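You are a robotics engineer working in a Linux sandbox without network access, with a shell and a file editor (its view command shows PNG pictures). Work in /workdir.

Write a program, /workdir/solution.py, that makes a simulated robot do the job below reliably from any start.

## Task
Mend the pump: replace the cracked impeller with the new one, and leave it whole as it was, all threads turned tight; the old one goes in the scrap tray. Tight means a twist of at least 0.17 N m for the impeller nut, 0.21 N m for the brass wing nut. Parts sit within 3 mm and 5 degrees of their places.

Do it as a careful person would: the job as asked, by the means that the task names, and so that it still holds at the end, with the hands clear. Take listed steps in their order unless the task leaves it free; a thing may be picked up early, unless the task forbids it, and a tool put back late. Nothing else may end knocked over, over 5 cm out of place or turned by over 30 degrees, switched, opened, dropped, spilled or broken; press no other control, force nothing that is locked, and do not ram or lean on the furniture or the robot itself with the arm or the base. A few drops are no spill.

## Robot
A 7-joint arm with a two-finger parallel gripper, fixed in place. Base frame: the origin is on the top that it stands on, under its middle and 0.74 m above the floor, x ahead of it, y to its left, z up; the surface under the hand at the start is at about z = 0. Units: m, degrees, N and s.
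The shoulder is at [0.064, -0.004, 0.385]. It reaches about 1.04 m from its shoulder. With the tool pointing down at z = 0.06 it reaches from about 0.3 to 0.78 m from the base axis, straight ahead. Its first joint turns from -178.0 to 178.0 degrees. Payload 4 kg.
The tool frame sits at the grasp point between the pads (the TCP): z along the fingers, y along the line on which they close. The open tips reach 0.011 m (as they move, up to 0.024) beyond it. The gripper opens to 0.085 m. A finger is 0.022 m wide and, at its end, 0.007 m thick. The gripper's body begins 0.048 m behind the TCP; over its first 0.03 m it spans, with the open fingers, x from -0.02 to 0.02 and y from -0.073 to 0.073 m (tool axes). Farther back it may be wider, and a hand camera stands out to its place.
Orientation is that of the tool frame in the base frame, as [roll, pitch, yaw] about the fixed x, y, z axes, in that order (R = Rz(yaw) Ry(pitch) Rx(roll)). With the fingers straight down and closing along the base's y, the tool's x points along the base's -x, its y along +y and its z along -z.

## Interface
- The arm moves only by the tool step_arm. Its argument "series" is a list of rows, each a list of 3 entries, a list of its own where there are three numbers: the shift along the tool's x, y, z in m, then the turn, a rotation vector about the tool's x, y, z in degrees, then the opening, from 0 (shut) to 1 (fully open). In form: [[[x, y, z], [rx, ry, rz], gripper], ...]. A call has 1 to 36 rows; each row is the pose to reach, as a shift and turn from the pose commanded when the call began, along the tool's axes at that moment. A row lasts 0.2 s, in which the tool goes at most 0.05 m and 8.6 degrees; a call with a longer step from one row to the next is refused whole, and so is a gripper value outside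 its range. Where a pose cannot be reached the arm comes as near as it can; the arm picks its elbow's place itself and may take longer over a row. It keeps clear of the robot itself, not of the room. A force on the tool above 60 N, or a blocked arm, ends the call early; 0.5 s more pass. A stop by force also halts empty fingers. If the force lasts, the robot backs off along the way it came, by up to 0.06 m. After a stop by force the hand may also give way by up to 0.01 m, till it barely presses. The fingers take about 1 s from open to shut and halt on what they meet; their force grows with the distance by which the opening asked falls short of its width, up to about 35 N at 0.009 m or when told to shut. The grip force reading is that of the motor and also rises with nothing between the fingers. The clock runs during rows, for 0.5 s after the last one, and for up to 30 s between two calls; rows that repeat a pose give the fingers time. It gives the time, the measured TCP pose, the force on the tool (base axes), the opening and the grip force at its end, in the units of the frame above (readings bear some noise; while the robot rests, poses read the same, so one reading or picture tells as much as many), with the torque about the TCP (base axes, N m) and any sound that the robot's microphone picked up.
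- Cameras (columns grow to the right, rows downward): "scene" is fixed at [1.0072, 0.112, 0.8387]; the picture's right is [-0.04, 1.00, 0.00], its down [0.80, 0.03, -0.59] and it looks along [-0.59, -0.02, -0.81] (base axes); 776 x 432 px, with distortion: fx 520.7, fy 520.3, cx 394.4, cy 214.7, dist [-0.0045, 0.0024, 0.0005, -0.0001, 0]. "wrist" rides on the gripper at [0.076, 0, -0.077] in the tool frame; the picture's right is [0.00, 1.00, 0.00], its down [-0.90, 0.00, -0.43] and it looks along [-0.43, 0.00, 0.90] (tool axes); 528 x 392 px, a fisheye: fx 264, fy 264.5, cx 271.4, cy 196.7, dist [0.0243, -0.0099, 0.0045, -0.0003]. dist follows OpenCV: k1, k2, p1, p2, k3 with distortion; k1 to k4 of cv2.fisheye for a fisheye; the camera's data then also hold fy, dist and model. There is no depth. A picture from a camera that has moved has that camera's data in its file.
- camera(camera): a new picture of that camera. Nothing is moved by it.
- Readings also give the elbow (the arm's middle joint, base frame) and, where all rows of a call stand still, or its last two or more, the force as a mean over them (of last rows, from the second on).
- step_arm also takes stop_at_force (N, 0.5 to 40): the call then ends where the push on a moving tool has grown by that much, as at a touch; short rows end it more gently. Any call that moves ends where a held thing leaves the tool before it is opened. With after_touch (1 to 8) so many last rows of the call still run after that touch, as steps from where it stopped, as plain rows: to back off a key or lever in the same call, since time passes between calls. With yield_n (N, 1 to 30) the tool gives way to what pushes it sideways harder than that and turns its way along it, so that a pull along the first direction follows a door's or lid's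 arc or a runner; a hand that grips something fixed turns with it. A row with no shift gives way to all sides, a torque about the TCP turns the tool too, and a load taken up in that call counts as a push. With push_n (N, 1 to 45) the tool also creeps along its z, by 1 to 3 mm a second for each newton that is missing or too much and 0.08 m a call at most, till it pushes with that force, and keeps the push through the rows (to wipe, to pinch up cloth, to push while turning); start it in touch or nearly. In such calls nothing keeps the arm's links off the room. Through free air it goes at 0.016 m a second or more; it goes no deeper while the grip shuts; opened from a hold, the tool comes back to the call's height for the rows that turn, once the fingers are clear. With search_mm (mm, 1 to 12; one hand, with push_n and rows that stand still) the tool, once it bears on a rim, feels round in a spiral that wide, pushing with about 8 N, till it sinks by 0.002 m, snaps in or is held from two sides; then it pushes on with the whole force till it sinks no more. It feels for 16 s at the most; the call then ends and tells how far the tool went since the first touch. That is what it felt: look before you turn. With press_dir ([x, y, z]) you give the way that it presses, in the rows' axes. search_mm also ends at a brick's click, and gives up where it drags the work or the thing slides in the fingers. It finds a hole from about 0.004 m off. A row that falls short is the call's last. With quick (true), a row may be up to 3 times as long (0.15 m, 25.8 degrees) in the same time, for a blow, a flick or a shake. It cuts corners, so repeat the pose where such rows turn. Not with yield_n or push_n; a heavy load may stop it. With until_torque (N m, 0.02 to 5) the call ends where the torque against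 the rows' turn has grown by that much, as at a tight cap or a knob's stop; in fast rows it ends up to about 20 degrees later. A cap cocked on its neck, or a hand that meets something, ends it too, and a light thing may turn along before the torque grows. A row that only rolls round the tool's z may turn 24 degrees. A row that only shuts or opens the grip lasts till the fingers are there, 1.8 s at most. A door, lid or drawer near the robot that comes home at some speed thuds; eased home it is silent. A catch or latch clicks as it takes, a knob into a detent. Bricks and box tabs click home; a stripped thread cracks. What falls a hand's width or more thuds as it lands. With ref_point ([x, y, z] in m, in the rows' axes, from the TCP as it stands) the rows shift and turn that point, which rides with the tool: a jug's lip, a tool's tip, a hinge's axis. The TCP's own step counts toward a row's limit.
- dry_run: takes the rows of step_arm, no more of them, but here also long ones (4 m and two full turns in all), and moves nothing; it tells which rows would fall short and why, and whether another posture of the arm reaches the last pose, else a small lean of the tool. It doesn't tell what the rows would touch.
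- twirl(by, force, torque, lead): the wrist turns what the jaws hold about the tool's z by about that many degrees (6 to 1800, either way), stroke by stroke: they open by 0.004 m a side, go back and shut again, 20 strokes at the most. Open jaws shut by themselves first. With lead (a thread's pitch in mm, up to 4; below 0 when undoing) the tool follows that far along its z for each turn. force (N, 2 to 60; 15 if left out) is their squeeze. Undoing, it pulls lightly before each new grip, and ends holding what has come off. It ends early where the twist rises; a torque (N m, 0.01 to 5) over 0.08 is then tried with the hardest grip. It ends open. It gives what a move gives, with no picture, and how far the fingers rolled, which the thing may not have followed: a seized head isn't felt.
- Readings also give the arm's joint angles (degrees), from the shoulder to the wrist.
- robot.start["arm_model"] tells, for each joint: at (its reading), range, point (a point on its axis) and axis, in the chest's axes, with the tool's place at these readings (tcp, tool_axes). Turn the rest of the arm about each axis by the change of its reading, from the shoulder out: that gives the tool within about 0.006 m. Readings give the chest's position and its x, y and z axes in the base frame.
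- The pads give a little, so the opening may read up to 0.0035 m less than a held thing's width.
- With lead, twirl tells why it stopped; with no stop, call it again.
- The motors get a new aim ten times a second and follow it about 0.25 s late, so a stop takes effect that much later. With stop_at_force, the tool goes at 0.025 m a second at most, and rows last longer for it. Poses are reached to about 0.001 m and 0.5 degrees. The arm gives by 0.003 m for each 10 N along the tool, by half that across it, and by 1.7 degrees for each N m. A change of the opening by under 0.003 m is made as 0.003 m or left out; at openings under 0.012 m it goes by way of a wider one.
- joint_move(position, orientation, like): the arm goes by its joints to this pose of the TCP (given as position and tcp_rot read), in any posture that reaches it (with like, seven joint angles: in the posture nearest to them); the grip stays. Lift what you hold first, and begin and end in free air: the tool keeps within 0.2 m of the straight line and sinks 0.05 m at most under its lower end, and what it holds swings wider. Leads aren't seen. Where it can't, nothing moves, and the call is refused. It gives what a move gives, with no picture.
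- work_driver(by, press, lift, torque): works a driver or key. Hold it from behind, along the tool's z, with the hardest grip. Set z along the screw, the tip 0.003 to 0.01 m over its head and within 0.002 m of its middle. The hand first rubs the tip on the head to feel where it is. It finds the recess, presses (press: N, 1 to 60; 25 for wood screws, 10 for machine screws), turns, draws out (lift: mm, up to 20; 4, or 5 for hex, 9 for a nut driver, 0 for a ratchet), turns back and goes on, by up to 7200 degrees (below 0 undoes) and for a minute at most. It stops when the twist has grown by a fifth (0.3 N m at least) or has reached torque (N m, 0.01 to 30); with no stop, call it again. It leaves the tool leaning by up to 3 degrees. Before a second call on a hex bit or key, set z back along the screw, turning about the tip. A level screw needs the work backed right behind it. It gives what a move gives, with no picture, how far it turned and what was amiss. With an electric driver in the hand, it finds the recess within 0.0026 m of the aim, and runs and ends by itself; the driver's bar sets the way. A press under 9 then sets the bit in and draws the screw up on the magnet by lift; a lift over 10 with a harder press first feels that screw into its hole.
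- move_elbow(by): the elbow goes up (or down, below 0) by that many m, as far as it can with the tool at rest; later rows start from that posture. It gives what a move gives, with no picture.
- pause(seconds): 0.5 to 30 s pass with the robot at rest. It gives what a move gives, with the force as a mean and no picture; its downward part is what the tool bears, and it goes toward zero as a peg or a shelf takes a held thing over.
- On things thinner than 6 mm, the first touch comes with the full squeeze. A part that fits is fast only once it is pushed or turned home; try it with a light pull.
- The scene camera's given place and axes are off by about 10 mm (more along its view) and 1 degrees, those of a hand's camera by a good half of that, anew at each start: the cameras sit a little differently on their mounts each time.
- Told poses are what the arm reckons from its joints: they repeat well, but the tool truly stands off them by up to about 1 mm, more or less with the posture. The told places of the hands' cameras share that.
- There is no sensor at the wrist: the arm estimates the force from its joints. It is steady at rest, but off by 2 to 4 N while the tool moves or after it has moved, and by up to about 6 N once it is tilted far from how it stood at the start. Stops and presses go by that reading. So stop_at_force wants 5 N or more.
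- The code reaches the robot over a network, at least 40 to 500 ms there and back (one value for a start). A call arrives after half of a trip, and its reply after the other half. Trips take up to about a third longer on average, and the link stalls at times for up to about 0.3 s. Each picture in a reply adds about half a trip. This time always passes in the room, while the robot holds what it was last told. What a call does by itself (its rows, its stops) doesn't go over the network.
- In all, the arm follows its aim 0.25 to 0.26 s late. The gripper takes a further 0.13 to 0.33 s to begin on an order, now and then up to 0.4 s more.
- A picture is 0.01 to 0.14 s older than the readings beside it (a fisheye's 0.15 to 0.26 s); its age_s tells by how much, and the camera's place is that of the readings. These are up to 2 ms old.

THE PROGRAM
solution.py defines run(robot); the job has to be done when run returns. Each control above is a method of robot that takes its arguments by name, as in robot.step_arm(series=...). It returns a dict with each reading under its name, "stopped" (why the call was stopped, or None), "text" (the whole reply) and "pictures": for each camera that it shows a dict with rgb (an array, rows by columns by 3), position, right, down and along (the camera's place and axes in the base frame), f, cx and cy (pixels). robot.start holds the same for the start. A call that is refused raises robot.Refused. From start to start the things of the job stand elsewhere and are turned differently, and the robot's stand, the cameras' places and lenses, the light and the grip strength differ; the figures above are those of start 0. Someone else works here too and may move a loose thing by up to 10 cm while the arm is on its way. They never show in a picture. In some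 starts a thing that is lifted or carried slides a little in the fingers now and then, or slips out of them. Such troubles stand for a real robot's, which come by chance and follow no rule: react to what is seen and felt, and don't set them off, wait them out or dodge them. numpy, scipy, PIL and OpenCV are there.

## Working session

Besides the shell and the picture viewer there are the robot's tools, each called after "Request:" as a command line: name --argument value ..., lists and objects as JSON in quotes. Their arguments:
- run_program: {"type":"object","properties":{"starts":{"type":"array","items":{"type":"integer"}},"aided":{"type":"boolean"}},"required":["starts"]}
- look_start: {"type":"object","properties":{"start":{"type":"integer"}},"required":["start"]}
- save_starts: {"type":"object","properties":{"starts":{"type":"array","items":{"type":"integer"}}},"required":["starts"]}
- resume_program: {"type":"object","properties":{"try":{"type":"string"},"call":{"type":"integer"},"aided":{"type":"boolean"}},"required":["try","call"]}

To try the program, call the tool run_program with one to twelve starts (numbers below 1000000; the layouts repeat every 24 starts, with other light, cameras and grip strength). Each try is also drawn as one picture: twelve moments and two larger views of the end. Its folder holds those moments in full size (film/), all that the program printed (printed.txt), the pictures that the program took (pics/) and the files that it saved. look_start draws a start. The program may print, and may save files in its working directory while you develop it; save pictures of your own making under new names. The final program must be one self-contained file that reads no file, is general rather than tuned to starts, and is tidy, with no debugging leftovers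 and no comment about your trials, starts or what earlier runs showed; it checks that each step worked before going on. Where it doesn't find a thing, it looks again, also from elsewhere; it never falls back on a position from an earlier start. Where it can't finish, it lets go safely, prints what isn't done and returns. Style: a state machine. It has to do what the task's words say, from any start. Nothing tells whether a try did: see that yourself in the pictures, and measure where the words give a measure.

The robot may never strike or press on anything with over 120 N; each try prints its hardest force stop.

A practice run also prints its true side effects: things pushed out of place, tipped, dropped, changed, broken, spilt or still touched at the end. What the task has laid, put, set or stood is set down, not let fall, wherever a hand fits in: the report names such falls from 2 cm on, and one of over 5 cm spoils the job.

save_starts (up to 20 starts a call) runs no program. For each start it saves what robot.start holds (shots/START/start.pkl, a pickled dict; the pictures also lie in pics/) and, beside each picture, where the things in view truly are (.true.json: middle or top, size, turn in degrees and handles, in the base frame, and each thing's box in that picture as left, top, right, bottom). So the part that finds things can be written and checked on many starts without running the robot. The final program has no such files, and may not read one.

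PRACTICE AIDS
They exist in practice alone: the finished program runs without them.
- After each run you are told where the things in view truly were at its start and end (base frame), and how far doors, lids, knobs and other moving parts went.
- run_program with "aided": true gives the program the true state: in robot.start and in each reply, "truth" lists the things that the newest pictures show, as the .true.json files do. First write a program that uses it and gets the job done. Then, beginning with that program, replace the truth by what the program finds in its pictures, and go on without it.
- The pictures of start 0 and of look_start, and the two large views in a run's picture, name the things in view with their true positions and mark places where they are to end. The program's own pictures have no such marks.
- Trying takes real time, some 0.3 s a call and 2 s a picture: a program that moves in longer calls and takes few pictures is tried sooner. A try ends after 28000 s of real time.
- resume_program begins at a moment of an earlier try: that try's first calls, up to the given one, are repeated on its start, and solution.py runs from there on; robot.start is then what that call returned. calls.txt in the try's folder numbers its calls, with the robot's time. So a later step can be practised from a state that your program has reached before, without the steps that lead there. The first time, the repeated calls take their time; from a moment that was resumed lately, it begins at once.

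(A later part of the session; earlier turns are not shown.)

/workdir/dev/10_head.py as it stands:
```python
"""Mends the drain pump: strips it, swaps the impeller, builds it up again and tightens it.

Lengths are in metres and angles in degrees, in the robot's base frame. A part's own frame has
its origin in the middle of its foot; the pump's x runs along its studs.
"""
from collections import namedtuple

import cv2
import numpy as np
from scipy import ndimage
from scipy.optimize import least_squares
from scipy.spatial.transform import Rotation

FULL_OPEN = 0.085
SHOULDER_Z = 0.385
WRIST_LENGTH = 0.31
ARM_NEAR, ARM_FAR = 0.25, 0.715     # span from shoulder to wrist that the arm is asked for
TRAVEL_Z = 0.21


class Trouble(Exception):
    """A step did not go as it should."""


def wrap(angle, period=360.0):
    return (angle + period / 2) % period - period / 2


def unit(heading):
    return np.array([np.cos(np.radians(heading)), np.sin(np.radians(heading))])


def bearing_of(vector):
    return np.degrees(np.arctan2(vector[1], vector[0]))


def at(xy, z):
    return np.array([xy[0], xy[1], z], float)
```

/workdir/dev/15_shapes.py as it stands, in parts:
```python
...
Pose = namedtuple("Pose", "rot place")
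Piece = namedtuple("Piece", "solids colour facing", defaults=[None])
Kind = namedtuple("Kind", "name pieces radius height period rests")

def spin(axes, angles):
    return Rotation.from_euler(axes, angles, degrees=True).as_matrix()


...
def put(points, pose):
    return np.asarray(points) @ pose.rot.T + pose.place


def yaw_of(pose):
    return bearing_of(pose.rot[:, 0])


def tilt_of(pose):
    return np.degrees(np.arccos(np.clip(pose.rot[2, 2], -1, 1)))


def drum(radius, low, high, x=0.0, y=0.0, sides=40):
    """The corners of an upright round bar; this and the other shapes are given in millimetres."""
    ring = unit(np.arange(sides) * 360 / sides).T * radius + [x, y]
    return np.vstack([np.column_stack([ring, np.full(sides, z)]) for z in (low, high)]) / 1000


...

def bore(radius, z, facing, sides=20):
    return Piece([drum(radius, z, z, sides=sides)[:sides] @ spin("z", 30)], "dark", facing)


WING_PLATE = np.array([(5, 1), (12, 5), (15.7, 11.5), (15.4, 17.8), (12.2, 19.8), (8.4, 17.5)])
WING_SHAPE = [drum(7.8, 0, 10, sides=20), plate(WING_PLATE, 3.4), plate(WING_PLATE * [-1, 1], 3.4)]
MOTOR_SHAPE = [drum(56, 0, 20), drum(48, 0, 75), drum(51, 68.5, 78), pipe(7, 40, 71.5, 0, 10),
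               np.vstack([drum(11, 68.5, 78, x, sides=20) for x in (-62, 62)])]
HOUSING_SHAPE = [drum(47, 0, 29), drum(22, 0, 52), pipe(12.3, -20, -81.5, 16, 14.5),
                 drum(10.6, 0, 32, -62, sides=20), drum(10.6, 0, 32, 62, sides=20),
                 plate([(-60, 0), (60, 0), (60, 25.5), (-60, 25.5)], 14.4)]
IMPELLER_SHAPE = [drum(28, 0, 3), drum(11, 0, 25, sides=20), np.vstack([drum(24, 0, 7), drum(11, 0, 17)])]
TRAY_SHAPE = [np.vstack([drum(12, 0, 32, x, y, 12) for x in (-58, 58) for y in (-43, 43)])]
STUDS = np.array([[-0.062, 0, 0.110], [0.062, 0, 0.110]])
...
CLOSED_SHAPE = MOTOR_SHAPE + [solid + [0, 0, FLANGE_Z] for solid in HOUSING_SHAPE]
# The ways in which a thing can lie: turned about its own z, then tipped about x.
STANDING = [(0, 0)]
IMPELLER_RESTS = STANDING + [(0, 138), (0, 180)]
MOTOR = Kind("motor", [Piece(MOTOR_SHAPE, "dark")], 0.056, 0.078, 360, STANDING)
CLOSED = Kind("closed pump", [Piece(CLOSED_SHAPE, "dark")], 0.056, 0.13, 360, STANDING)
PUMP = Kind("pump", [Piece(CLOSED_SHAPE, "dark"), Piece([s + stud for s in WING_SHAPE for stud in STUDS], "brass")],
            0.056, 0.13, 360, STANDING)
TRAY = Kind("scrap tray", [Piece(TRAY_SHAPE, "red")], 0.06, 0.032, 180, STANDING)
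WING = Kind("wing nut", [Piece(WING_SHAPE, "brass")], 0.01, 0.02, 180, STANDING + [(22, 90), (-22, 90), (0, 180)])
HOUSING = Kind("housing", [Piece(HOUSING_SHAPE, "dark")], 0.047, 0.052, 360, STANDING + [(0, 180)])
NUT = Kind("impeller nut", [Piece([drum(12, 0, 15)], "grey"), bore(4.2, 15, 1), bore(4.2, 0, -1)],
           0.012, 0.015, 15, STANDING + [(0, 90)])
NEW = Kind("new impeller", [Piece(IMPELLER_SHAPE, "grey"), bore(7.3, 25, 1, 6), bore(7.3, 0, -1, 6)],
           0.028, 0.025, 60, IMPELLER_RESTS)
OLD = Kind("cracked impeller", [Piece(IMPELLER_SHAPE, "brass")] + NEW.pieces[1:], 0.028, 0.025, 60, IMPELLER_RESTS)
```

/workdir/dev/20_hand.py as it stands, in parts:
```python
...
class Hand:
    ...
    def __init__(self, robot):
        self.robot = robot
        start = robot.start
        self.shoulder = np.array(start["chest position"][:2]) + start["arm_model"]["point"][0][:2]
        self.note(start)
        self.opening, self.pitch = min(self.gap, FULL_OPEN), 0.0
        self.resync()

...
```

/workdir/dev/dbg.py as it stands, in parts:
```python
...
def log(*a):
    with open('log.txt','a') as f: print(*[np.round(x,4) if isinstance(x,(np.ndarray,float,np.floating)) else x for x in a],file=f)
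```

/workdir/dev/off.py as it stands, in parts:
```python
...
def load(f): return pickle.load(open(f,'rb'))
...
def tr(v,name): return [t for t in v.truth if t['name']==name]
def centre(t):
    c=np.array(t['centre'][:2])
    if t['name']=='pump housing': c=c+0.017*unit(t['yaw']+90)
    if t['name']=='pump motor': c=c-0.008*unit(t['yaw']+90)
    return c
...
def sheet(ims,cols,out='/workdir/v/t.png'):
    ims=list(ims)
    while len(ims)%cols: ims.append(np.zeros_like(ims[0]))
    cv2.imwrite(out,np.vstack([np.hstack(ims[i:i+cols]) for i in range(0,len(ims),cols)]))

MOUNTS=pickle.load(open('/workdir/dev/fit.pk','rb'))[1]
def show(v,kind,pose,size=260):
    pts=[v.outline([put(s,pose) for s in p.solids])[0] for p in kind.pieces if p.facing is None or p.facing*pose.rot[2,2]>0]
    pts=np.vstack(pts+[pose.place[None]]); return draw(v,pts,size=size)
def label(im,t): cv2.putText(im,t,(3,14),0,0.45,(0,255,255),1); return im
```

```bash
cd /workdir
cat > dev/t_fell.py <<'E'
exec(open('/workdir/dev/off.py').read())
ims=[]
def crop(f,w):
    im=load(f)['pictures']['wrist']['rgb'][...,::-1]; c=(271,w[1]); im=im[c[1]-w[0]:c[1]+w[0],c[0]-w[0]:c[0]+w[0]]
    im=cv2.resize(im,(260,260),interpolation=cv2.INTER_CUBIC); return label((255*(im/255.)**0.8).astype(np.uint8),f[14:])
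for s in (100,114,110,106):
    for f in sorted(glob.glob(f'runs/022_start{s}/*fell_nut.pkl')): ims.append(crop(f,(45,160) if s!=106 else (70,190)))
for s in (100,102,106,114):
    for f in sorted(glob.glob(f'runs/022_start{s}/*fell_new.pkl')): ims.append(crop(f,(55,160) if s in(100,102) else (80,190)))
for s in (105,110):
    for f in sorted(glob.glob(f'runs/022_start{s}/*fell_housing.pkl')): ims.append(crop(f,(110,190)))
sheet(ims,6)
E
python3 dev/t_fell.py
```

```text
(no output)
```

View /workdir/v/t.png

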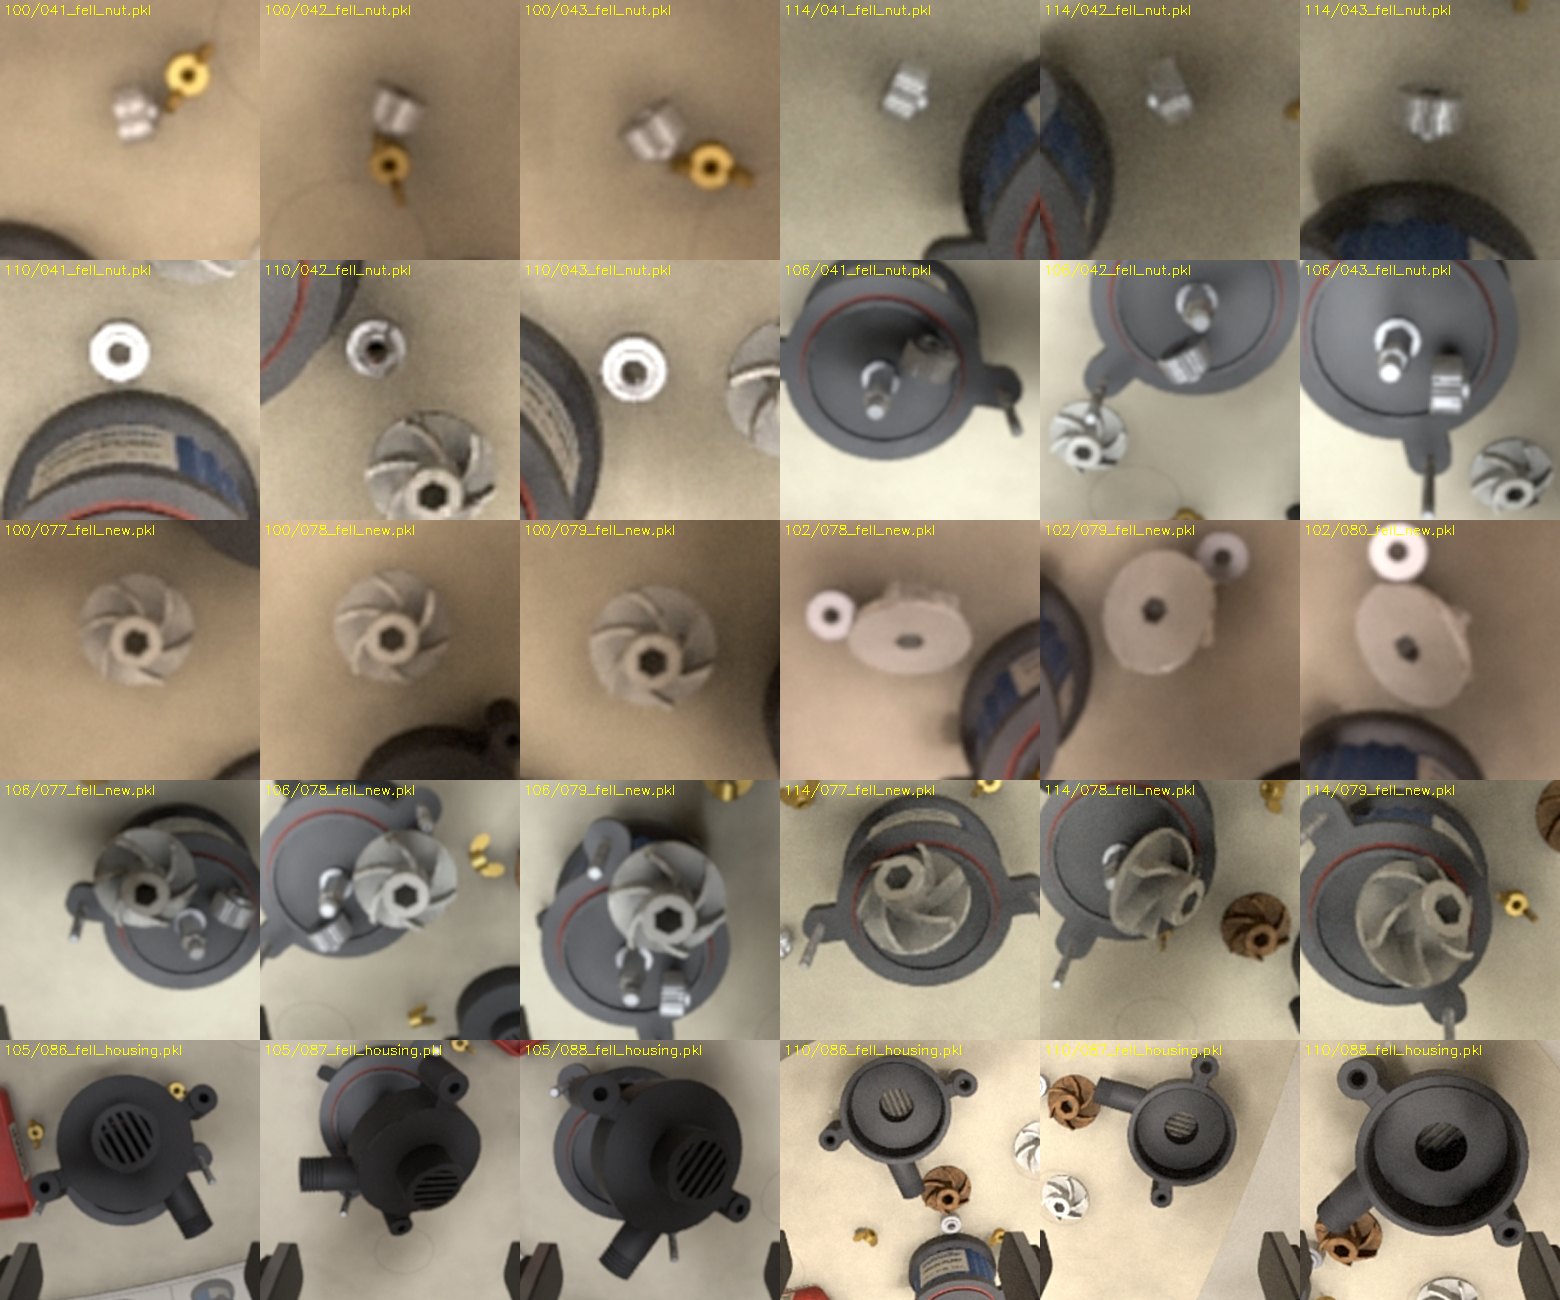

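```bash
cd /workdir
cat > dev/30_sight.py <<'E'
# ---------------------------------------------------------------- sight

ON_BENCH = np.array([0.01, 0.01, 0, 0, 0, 0.2])         # how far a fit may shift and turn a pose
ANYHOW = np.array([0.01, 0.01, 0.01, 0.2, 0.2, 0.2])
MOUNT_SLACK = np.array([0.005, 0.005, 0.008, 0.01, 0.01, 0.01])

Sighting = namedtuple("Sighting", "pose quality")


def ramp(x, low, high):
    return np.clip((x - low) / (high - low), 0, 1).astype(np.float32)


def sample(image, pixels):
    flat = pixels.reshape(-1, 2)
    return ndimage.map_coordinates(image, [flat[:, 1], flat[:, 0]], order=1, mode="nearest").reshape(pixels.shape[:-1])


class View:
    """A picture of the hand camera, taken with the fingers wide open, and what its colours say.

    `shade` tells for each colour how surely a pixel has it; `relief` falls at the edge of such a thing.
    `mount` is the camera's shift and turn from where it is told to sit, shared by all views.
    """

    def __init__(self, picture, mount):
        self.picture, self.mount = picture, mount
        self.place = np.array(picture["position"], float)
        self.axes = Rotation.from_matrix(np.column_stack([picture[k] for k in ("right", "down", "along")])).as_matrix()
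        self.focal = np.array([picture["f"], picture["fy"]])
        self.centre = np.array([picture["cx"], picture["cy"]])
        rows, cols = np.indices(picture["rgb"].shape[:2])
        across, down = np.abs(cols - self.centre[0]) / self.focal[0], (rows - self.centre[1]) / self.focal[1]
        fingers = down > np.interp(across, [0, 0.2, 0.31, 0.47, 0.54, 0.72, 1], [0.5, 0.47, 0.11, 0.11, 0.28, 0.3, 0.55])
        self.clear = ndimage.binary_erosion(~fingers & (np.hypot(across, down) < 1.05), iterations=2).astype(np.float32)
        self.read_colours((self.clear > 0) & (np.hypot(across, down) < 0.6))

    def read_colours(self, middle):
        """Sorts the pixels by how they differ from the bench; ratios of colours hardly change in shadow."""
        self.logs = np.log(cv2.GaussianBlur(self.picture["rgb"].astype(np.float32), (0, 0), 0.8) + 6)
        red, green, blue = np.moveaxis(self.logs, 2, 0)
        cool, rosy = blue - (red + green) / 2, red - green
        bench = middle & (green > np.median(green[middle]) - 0.3)
        bench &= np.abs(cool - np.percentile(cool[bench], 25)) < 0.06
        cool, rosy, light = (x - np.median(x[bench]) for x in (cool, rosy, green))
        nearby = (cv2.medianBlur(np.clip(128 + 500 * cool, 88, 143).astype(np.uint8), 111) - 128.0) / 500
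        tray = ramp(rosy + 0.8 * cool, 0.25, 0.45)
        self.shade = {
            "dark": ramp(light, -0.3, -0.7) * ramp(cool - nearby, -0.02, 0.06),
            "grey": ramp(cool - nearby, 0.025, 0.07) * ramp(light, -1.5, -1.1),
            "brass": ramp(cool, -0.2, -0.4) * (1 - tray),
            "red": tray,
            "bench": ramp(np.abs(cool + 0.045), 0.11, 0.08) * ramp(light, -1.4, -1.1) * (1 - tray)}
        self.relief = {"dark": np.exp(green) / -60, "hole": light / -0.8, "grey": np.clip(cool, -0.15, 0.2) / 0.09,
                       "brass": np.clip(cool, -0.7, 0.05) / -0.45 * (1 - tray), "red": tray}

    def without(self, solids):
        """This view, blind where these solids are."""
        view = copy.copy(self)
        if solids:
            view.clear = self.clear * (1 - cv2.dilate(self.outline(solids)[2], np.ones((3, 3), np.uint8)))
        return view

    def compared(self, earlier):
        """This view, with all that has changed since an earlier one from the same place counted as grey."""
        view = copy.copy(self)
        change = self.logs - earlier.logs
        change = np.abs(change - np.median(change[self.clear > 0], axis=0)).max(axis=2)
        changed = ramp(cv2.GaussianBlur(change, (0, 0), 1.5), 0.12, 0.3)
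        view.shade, view.relief = {**self.shade, "grey": changed}, {**self.relief, "grey": changed}
        return view

    def project(self, points, mount=None):
        mount = self.mount if mount is None else mount
        local = ((points - self.place) @ self.axes - mount[:3]) @ Rotation.from_rotvec(mount[3:]).as_matrix()
        off_axis = np.maximum(np.hypot(local[..., 0], local[..., 1]), 1e-9)
        angle = np.minimum(np.arctan2(off_axis, local[..., 2]), 1.5)
        bent = angle * np.polyval([*self.picture["dist"][::-1], 1], angle ** 2)
        return self.centre + self.focal * local[..., :2] * (bent / off_axis)[..., None]

    def outline(self, solids, spacing=2.0):
        """Points of these convex solids that lie on their joint silhouette, its normals, and its area as a mask."""
        mask = np.zeros(self.clear.shape, np.uint8)
        points, normals = [], []
        for solid in solids:
            pixels = self.project(solid)
            hull = cv2.convexHull(pixels.astype(np.float32), returnPoints=False)[:, 0]
            cv2.fillConvexPoly(mask, np.round(pixels[hull] * 16).astype(np.int32), 1, shift=4)
            loop = np.append(hull, hull[0])
            sides = np.diff(pixels[loop], axis=0)
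            run = np.append(0, np.cumsum(np.linalg.norm(sides, axis=1) + 1e-6))
            steps = np.interp(np.arange(spacing / 2, run[-1], spacing), run, np.arange(len(loop)))
            side, share = steps.astype(int), (steps % 1)[:, None]
            points.append(solid[loop[side]] * (1 - share) + solid[loop[side + 1]] * share)
            normals.append(sides[side][:, ::-1] * [1, -1] / np.diff(run)[side, None])
        points, normals = np.vstack(points), np.vstack(normals)
        outside = self.project(points) + 2.2 * normals
        keep = (sample(mask, outside) == 0) & (sample(self.clear, outside) > 0.9)
        return points[keep], normals[keep], mask

    def edges(self, points, normals, colour, reach):
        """The picture's edge of that colour nearest to each point of an outline, and how clear it is."""
        pixels = self.project(points)
        offsets = np.arange(-reach - 2, reach + 2.1, 0.5)
        profile = sample(self.relief[colour], pixels[:, None] + offsets[:, None] * normals[:, None])
        fall = np.clip(profile[:, :-4] - profile[:, 4:], 0, None)
        offsets = offsets[2:-2]
        best = offsets[np.argmax(fall * np.exp(-(offsets / reach) ** 2), axis=1)]
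        weight = fall ** 2 * (np.abs(offsets - best[:, None]) < 1.6) + 1e-9
        found = pixels + (weight @ offsets / weight.sum(axis=1))[:, None] * normals
        return found, ramp(np.sqrt(weight.max(axis=1)), 0.12, 0.35)

    def matches(self, kind, pose, reach):
        """For each piece that shows: outline points in the thing's frame, normals, the edges found, their weight."""
        for piece in showing(kind, pose.rot):
            points, normals, _ = self.outline([put(solid, pose) for solid in piece.solids])
            if len(points):
                found, weight = self.edges(points, normals, piece.colour, reach)
                if piece.colour == "dark":
                    weight = weight * (1 - sample(self.shade["brass"], found + 2 * normals))
                yield (points - pose.place) @ pose.rot, normals, found, weight


def showing(kind, rot):
    """The pieces of a thing that can be seen from above when it lies so."""
    side = np.sign(rot[2, 2]) * (abs(rot[2, 2]) > 0.6)
    return [piece for piece in kind.pieces if piece.side_up in (None, side)]


def core(piece):
    """Points just inside the corners of a piece."""
    corners = [solid[::max(1, len(solid) // 14)] for solid in piece.solids]
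    return np.vstack([0.8 * points + 0.2 * points.mean(axis=0) for points in corners])


def filling(views, colour, points):
    """The share of these points (along the last axis but one) that show the colour."""
    shown, seen = 0.0, 0.1 * points.shape[-2]
    for view in views:
        pixels = view.project(points)
        clear = sample(view.clear, pixels)
        shown = shown + (clear * sample(view.shade[colour], pixels)).sum(axis=-1)
        seen = seen + clear.sum(axis=-1)
    return shown / seen * (1 + 0.1 / len(views))


def nudged(pose, change):
    return Pose(Rotation.from_rotvec(change[3:]).as_matrix() @ pose.rot, pose.place + change[:3])


def fit(views, kind, pose, slack=ON_BENCH, reaches=(5, 3, 2, 2), calibrate=False):
    """Draws a thing's outline onto the edges in the views; `calibrate` corrects the camera's mount as well."""
    if kind.period < 90 and abs(pose.rot[2, 2]) > 0.99:
        slack = slack * [1, 1, 1, 1, 1, 0]
    free, mount = np.flatnonzero(np.concatenate([slack, MOUNT_SLACK * calibrate])), views[0].mount
    state = np.concatenate([np.zeros(6), mount / MOUNT_SLACK])

    def misses(state, matches):
        now = nudged(pose, state[:6] * slack)
        return np.concatenate([((view.project(put(points, now), state[6:] * MOUNT_SLACK) - found) * normals).sum(1)
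                               for view, points, normals, found, _ in matches])

    for reach in reaches:
        matches = [(view, *match) for view in views
                   for match in view.matches(kind, nudged(pose, state[:6] * slack), reach)]
        if not matches:
            return Sighting(pose, 0.0)
        clearness = np.concatenate([match[4] for match in matches])
        miss = misses(state, matches)
        slope = np.column_stack([(misses(state + 0.01 * np.eye(12)[k], matches) - miss) / 0.01 for k in free])
        step = np.zeros(len(free))
        for _ in range(4):
            weighted = slope.T * clearness / (1 + ((miss + slope @ step) * 3 / reach) ** 2)
            step = -np.linalg.solve(weighted @ slope + np.eye(len(free)), weighted @ miss + state[free])
        state[free] += step
        mount[:] = state[6:] * MOUNT_SLACK
    support = np.sum(clearness * ramp(np.abs(misses(state, matches)), 1.6, 0.6)) / (len(clearness) + 5)
    pose = nudged(pose, state[:6] * slack)
    body = showing(kind, pose.rot)[0]
    return Sighting(pose, support * filling(views, body.colour, put(core(body), pose)))


def hex_yaw(views, pose):
    """The yaw of a standing impeller, from the six dark corners of its bore."""
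    angles = np.arange(0, 360, 2.0)
    wave = 0j
    for view, radius in itertools.product(views, (0.0062, 0.0066, 0.007)):
        ring = pose.place + np.column_stack([radius * unit(angles).T, np.full(len(angles), NEW.height)])
        wave += sample(view.relief["hole"], view.project(ring)) @ np.exp(6j * np.radians(angles))
    return np.angle(wave, deg=True) / 6 - 30


def grid(centre, radius, cell):
    steps = np.arange(-radius, radius + cell / 2, cell)
    return np.stack(np.meshgrid(steps + centre[0], steps + centre[1], indexing="ij"), axis=-1)


def at_height(places, z):
    return np.concatenate([places, np.full(places.shape[:-1] + (1,), z)], axis=-1)


def patches(views, kind, centre, radius, heights):
    """Points round the centre that have the thing's colour over its size and no farther, the likeliest first."""
    places = grid(centre, radius + 2 * kind.radius, kind.radius / 4)
    points = np.stack([at_height(places, z) for z in heights])
    colour = filling(views, kind.pieces[0].colour, points[..., None, :])
    response = ndimage.gaussian_filter(colour, (0, 2.4, 2.4)) - ndimage.gaussian_filter(colour, (0, 6.5, 6.5))
    peak = (response == ndimage.maximum_filter(response, (5, 7, 7))) & (response > 0.1)
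    peak &= np.linalg.norm(places - centre[:2], axis=-1) < radius
    return points[peak][np.argsort(-response[peak])]


def resting_poses(views, kind, place, floor):
    """For each way of lying, the poses about this place that the colours bear out best."""
    shifts = at_height(grid(place, 0.4 * kind.radius, 0.1 * kind.radius).reshape(-1, 2), 0)
    for turn, tip in kind.rests:
        rest = spin("zx", [turn, tip])
        period = kind.period if tip % 180 == 0 else 360
        yaws = np.arange(0, period if period > 90 else 1, 10)
        rots = spin("z", yaws) @ rest
        offsets = -rots[:, :, 2] * [1, 1, 0] * kind.height / 2 + [0, 0, floor - (np.vstack(kind.shape) @ rest[2]).min()]
        body = showing(kind, rest)[0]
        points = np.einsum("yij,pj->ypi", rots, core(body)) + offsets[:, None]
        score = filling(views, body.colour, points[:, None] + shifts[:, None])
        order = np.argsort(-score.max(axis=1))
        others = [k for k in order if abs(wrap(yaws[k] - yaws[order[0]], period)) > 0.2 * period]
        for k in [order[0]] + others[:1]:
            yield Pose(rots[k], np.average(shifts, axis=0, weights=np.exp(40 * score[k])) + offsets[k])


def any_poses(views, kind, place, floor):
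    """Poses of any tilt about this place and above the floor, bred to fill the thing's colour."""
    rng = np.random.default_rng(0)
    body, middle = Piece(kind.shape, kind.pieces[0].colour), np.array([0, 0, kind.height / 2])
    points, families, brood = core(body) - middle, 40, 40
    rots, places = Rotation.random(families, random_state=1).as_matrix(), np.tile(place, (families, 1))
    for spread in 0.6 * 0.7 ** np.arange(7):
        turns = Rotation.from_rotvec(rng.normal(0, spread, (families * brood, 3))).as_matrix()
        new_rots = turns.reshape(families, brood, 3, 3) @ rots[:, None]
        new_places = places[:, None] + rng.normal(0, 0.5 * spread * kind.radius, (families, brood, 3))
        new_rots[:, 0], new_places[:, 0] = rots, places
        clouds = np.einsum("fbij,pj->fbpi", new_rots, points) + new_places[:, :, None]
        score = filling(views, body.colour, clouds) - 20 * np.clip(floor - clouds[..., 2].min(axis=-1), 0, None)
        best = np.arange(families), score.argmax(axis=1)
        rots, places, score = new_rots[best], new_places[best], score[best]
    return [Pose(rots[k], places[k] - rots[k] @ middle) for k in np.argsort(-score)[:8]]


def best_of(sightings):
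    return max(sightings, key=lambda sighting: sighting.quality, default=Sighting(None, 0.0))


def find(views, kind, centre, radius, floor=0.0):
    """The best sighting of a thing that rests on a level floor within this circle."""
    return best_of(fit(views, kind, pose)
                   for place in patches(views, kind, centre, radius, [floor + kind.height / 2])[:4]
                   for pose in resting_poses(views, kind, place, floor))


def find_askew(views, kind, centre, radius, low, high):
    """The best sighting of a thing that lies anyhow within this circle and between these heights."""
    heights = np.arange(low + kind.height / 2, high, kind.height / 3)
    return best_of(fit(views, kind, pose, ANYHOW, (8, 5, 3, 2, 2))
                   for place in patches(views, kind, centre, radius, heights)[:2]
                   for pose in any_poses(views, kind, place, low))


E
python3 - <<'E'
s=open('/workdir/dev/15_shapes.py').read()
s=s.replace('"solids colour facing"','"solids colour side_up"').replace('"name pieces radius height period rests"','"name shape pieces radius height period rests"')
a=s.index('def bore'); b=s.index('WING_PLATE =')
s=s[:a]+'''def face(radius, z, colour, side_up):
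    return Piece([drum(radius, z, z)[:40]], colour, side_up)


'''+s[b:]
s=s.replace('TRAY_SHAPE =','NUT_SHAPE = [drum(12, 3, 15), drum(7.5, 0, 15, sides=20)]\nTRAY_SHAPE =')
a=s.index('STANDING = ')
s=s[:a]+'''STANDING = [(0, 0)]
IMPELLER_RESTS = STANDING + [(0, 141), (0, 180)]
IMPELLER_BORES = [face(6.5, 25, "hole", 1), face(6.0, 0, "hole", -1)]
MOTOR = Kind("motor", MOTOR_SHAPE, [Piece(MOTOR_SHAPE, "dark")], 0.056, 0.078, 360, STANDING)
CLOSED = Kind("closed pump", CLOSED_SHAPE, [Piece(CLOSED_SHAPE, "dark")], 0.056, 0.13, 360, STANDING)
PUMP = CLOSED._replace(pieces=CLOSED.pieces + [Piece([s + stud for s in WING_SHAPE for stud in STUDS], "brass")])
TRAY = Kind("scrap tray", TRAY_SHAPE, [Piece(TRAY_SHAPE, "red")], 0.06, 0.032, 180, STANDING)
WING = Kind("wing nut", WING_SHAPE, [Piece(WING_SHAPE, "brass")], 0.01, 0.02, 180,
            STANDING + [(22, 90), (-22, 90), (0, 122), (0, 180)])
HOUSING = Kind("housing", HOUSING_SHAPE, [Piece(HOUSING_SHAPE, "dark")], 0.047, 0.052, 360, STANDING + [(0, 180)])
NUT = Kind("impeller nut", NUT_SHAPE, [face(12, 15, "grey", 1), face(12, 3, "grey", -1), Piece(NUT_SHAPE, "grey", 0),
                                       face(4.2, 15, "hole", 1), face(4.6, 0, "hole", -1)],
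           0.012, 0.015, 15, STANDING + [(0, 90), (0, 180)])
NEW = Kind("new impeller", IMPELLER_SHAPE, [Piece(IMPELLER_SHAPE, "grey")] + IMPELLER_BORES,
           0.028, 0.025, 60, IMPELLER_RESTS)
OLD = NEW._replace(name="cracked impeller", pieces=[Piece(IMPELLER_SHAPE, "brass")] + IMPELLER_BORES)


'''
open('/workdir/dev/15_shapes.py','w').write(s)
s=open('/workdir/dev/10_head.py').read().replace('from collections import','import copy\nimport itertools\nfrom collections import')
open('/workdir/dev/10_head.py','w').write(s)
s=open('/workdir/dev/off.py').read().replace("for p in kind.pieces if p.facing is None or p.facing*pose.rot[2,2]>0]","for p in showing(kind,pose.rot)]")
open('/workdir/dev/off.py','w').write(s)
E
cat > dev/t_find.py <<'E'
exec(open('/workdir/dev/off.py').read())
K=dict(wing=(WING,'brass wing nut'),nut=(NUT,'impeller nut'),new=(NEW,'impeller'),housing=(HOUSING,'pump housing'),tray=(TRAY,'scrap tray'))
ims=[]
for k in sys.argv[1].split(','):
  kind,name=K[k]
  for tag in sys.argv[2].split(','):
    print('==',k,tag); out=[]
    for d,m in MOUNTS.items():
        for f in sorted(glob.glob(f'{d}/*_{k}_{tag}.pkl'))[:1]:
            v=view(f,m.copy()); t=min(tr(v,name),key=lambda t:np.linalg.norm(v.project(np.array(t['centre']))-v.centre)); c=centre(t); t0=time.time()
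            s=find([v],kind,c+[0.02,0.01],0.05)
            if s.pose is None: print(f,'NONE'); continue
            y=hex_yaw([v],s.pose) if k=='new' else yaw_of(s.pose)
            out.append('%s:(%.1f %.1f) %.0f t%.0f q%.2f'%(d[14:],*((s.pose.place[:2]-c)*1000),wrap(y-t['yaw'],kind.period),tilt_of(s.pose),s.quality))
            ims.append(label(show(v,kind,s.pose,160),d[9:]+' '+tag))
    print(' | '.join(out))
sheet(ims,9)
E
python3 dev/t_find.py wing,nut,new,housing,tray wide,close 2>&1 | head -20
```

```text
== wing wide
1:(0.1 1.0) -1 t0 q0.28 | 4:(1.3 -0.1) -0 t0 q0.22 | 5:(-0.8 -0.3) 0 t0 q0.54 | 9:(1.6 1.1) 0 t0 q0.49 | 12:(-0.3 -1.2) -1 t0 q0.30 | 16:(-2.1 0.2) -2 t0 q0.45 | 17:(-0.9 0.4) 1 t0 q0.61 | 20:(0.7 -0.5) -2 t0 q0.26
== wing close
1:(-0.0 0.4) 0 t0 q0.82 | 4:(0.8 0.0) -0 t0 q0.84 | 5:(-0.6 -0.1) -0 t0 q0.89 | 9:(0.9 0.8) 0 t0 q0.81 | 12:(-0.5 -1.1) -0 t0 q0.87 | 16:(-1.3 1.2) -0 t0 q0.88 | 17:(-0.4 -0.2) 1 t0 q0.81 | 20:(-0.1 0.0) -0 t0 q0.78
== nut wide
1:(0.4 0.8) -2 t0 q0.79 | 4:(1.2 -0.2) 0 t0 q0.86 | 5:(0.4 -0.4) 1 t0 q0.90 | 6:(-0.8 -0.3) -3 t0 q0.91 | 9:(0.8 0.4) -2 t0 q0.89 | 12:(0.4 -0.1) 6 t0 q0.88 | 16:(-1.1 0.9) 0 t0 q0.90 | 17:(0.5 -0.9) 6 t0 q0.80 | 20:(0.2 0.1) 0 t0 q0.81
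== nut close
1:(0.8 0.9) -2 t0 q0.88 | 4:(0.6 -0.5) 0 t0 q0.90 | 5:(0.2 -0.1) 1 t0 q0.90 | 6:(-0.5 -0.4) -3 t0 q0.83 | 9:(0.9 0.4) -2 t0 q0.92 | 12:(0.3 -0.4) 6 t0 q0.93 | 16:(-1.1 0.4) 0 t0 q0.95 | 17:(0.0 -0.8) 6 t0 q0.92 | 20:(-0.3 -0.3) 0 t0 q0.85
== new wide
1:(-0.4 1.5) -0 t0 q0.81 | 4:(0.5 -0.1) 3 t0 q0.80 | 5:(0.2 -0.8) -3 t0 q0.70 | 6:(-0.6 -0.0) -1 t0 q0.79 | 9:(1.1 0.7) 1 t0 q0.79 | 12:(-1.1 -1.0) -1 t0 q0.86 | 16:(-1.0 0.0) -0 t0 q0.82 | 17:(-1.0 -0.9) 1 t0 q0.81 | 20:(-0.7 -0.0) 0 t0 q0.78
== new close
1:(-0.8 1.2) 0 t0 q0.50 | 4:(0.7 0.7) 1 t0 q0.68 | 5:(0.0 0.1) -0 t0 q0.50 | 6:(-0.8 -0.1) -0 t0 q0.61 | 9:(0.3 1.0) 0 t0 q0.63 | 12:(-1.4 -0.9) 1 t0 q0.58 | 16:(-1.1 -0.3) -0 t0 q0.44 | 17:(-1.5 -0.7) 1 t0 q0.49 | 20:(0.2 0.3) 0 t0 q0.57
== housing wide
1:(-0.5 1.5) 0 t0 q0.86 | 4:(0.7 -0.1) -0 t0 q0.84 | 5:(-0.3 -0.3) -0 t0 q0.88 | 9:(0.5 0.1) -0 t0 q0.88 | 12:(-0.1 -0.2) 0 t0 q0.89 | 16:(-1.6 1.2) 0 t0 q0.84 | 17:(-0.3 0.0) -0 t0 q0.90 | 20:(-0.3 0.9) -0 t0 q0.83
== housing close
1:(-0.5 1.3) 0 t0 q0.70 | 4:(0.5 -0.2) -0 t0 q0.76 | 5:(-0.3 -0.4) 0 t0 q0.94 | 9:(0.3 0.2) -0 t0 q0.92 | 12:(-0.1 -0.4) 0 t0 q0.78 | 16:(-1.6 1.0) 0 t0 q0.75 | 17:(-0.4 -0.1) -0 t0 q0.92 | 20:(-0.5 0.6) 0 t0 q0.72
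== tray wide
1:(1.4 1.2) 0 t0 q0.64 | 4:(2.7 -0.3) -0 t0 q0.61 | 5:(0.8 -0.6) -0 t0 q0.58 | 6:(1.6 -0.5) -0 t0 q0.65 | 9:(15.7 16.1) -90 t0 q0.51 | 12:(1.4 0.7) -0 t0 q0.65 | 16:(-0.2 1.4) 0 t0 q0.64 | 17:(0.9 1.0) 1 t0 q0.66 | 20:(1.5 1.2) 1 t0 q0.50
== tray close
runs/019_start1/033_tray_close.pkl NONE
```

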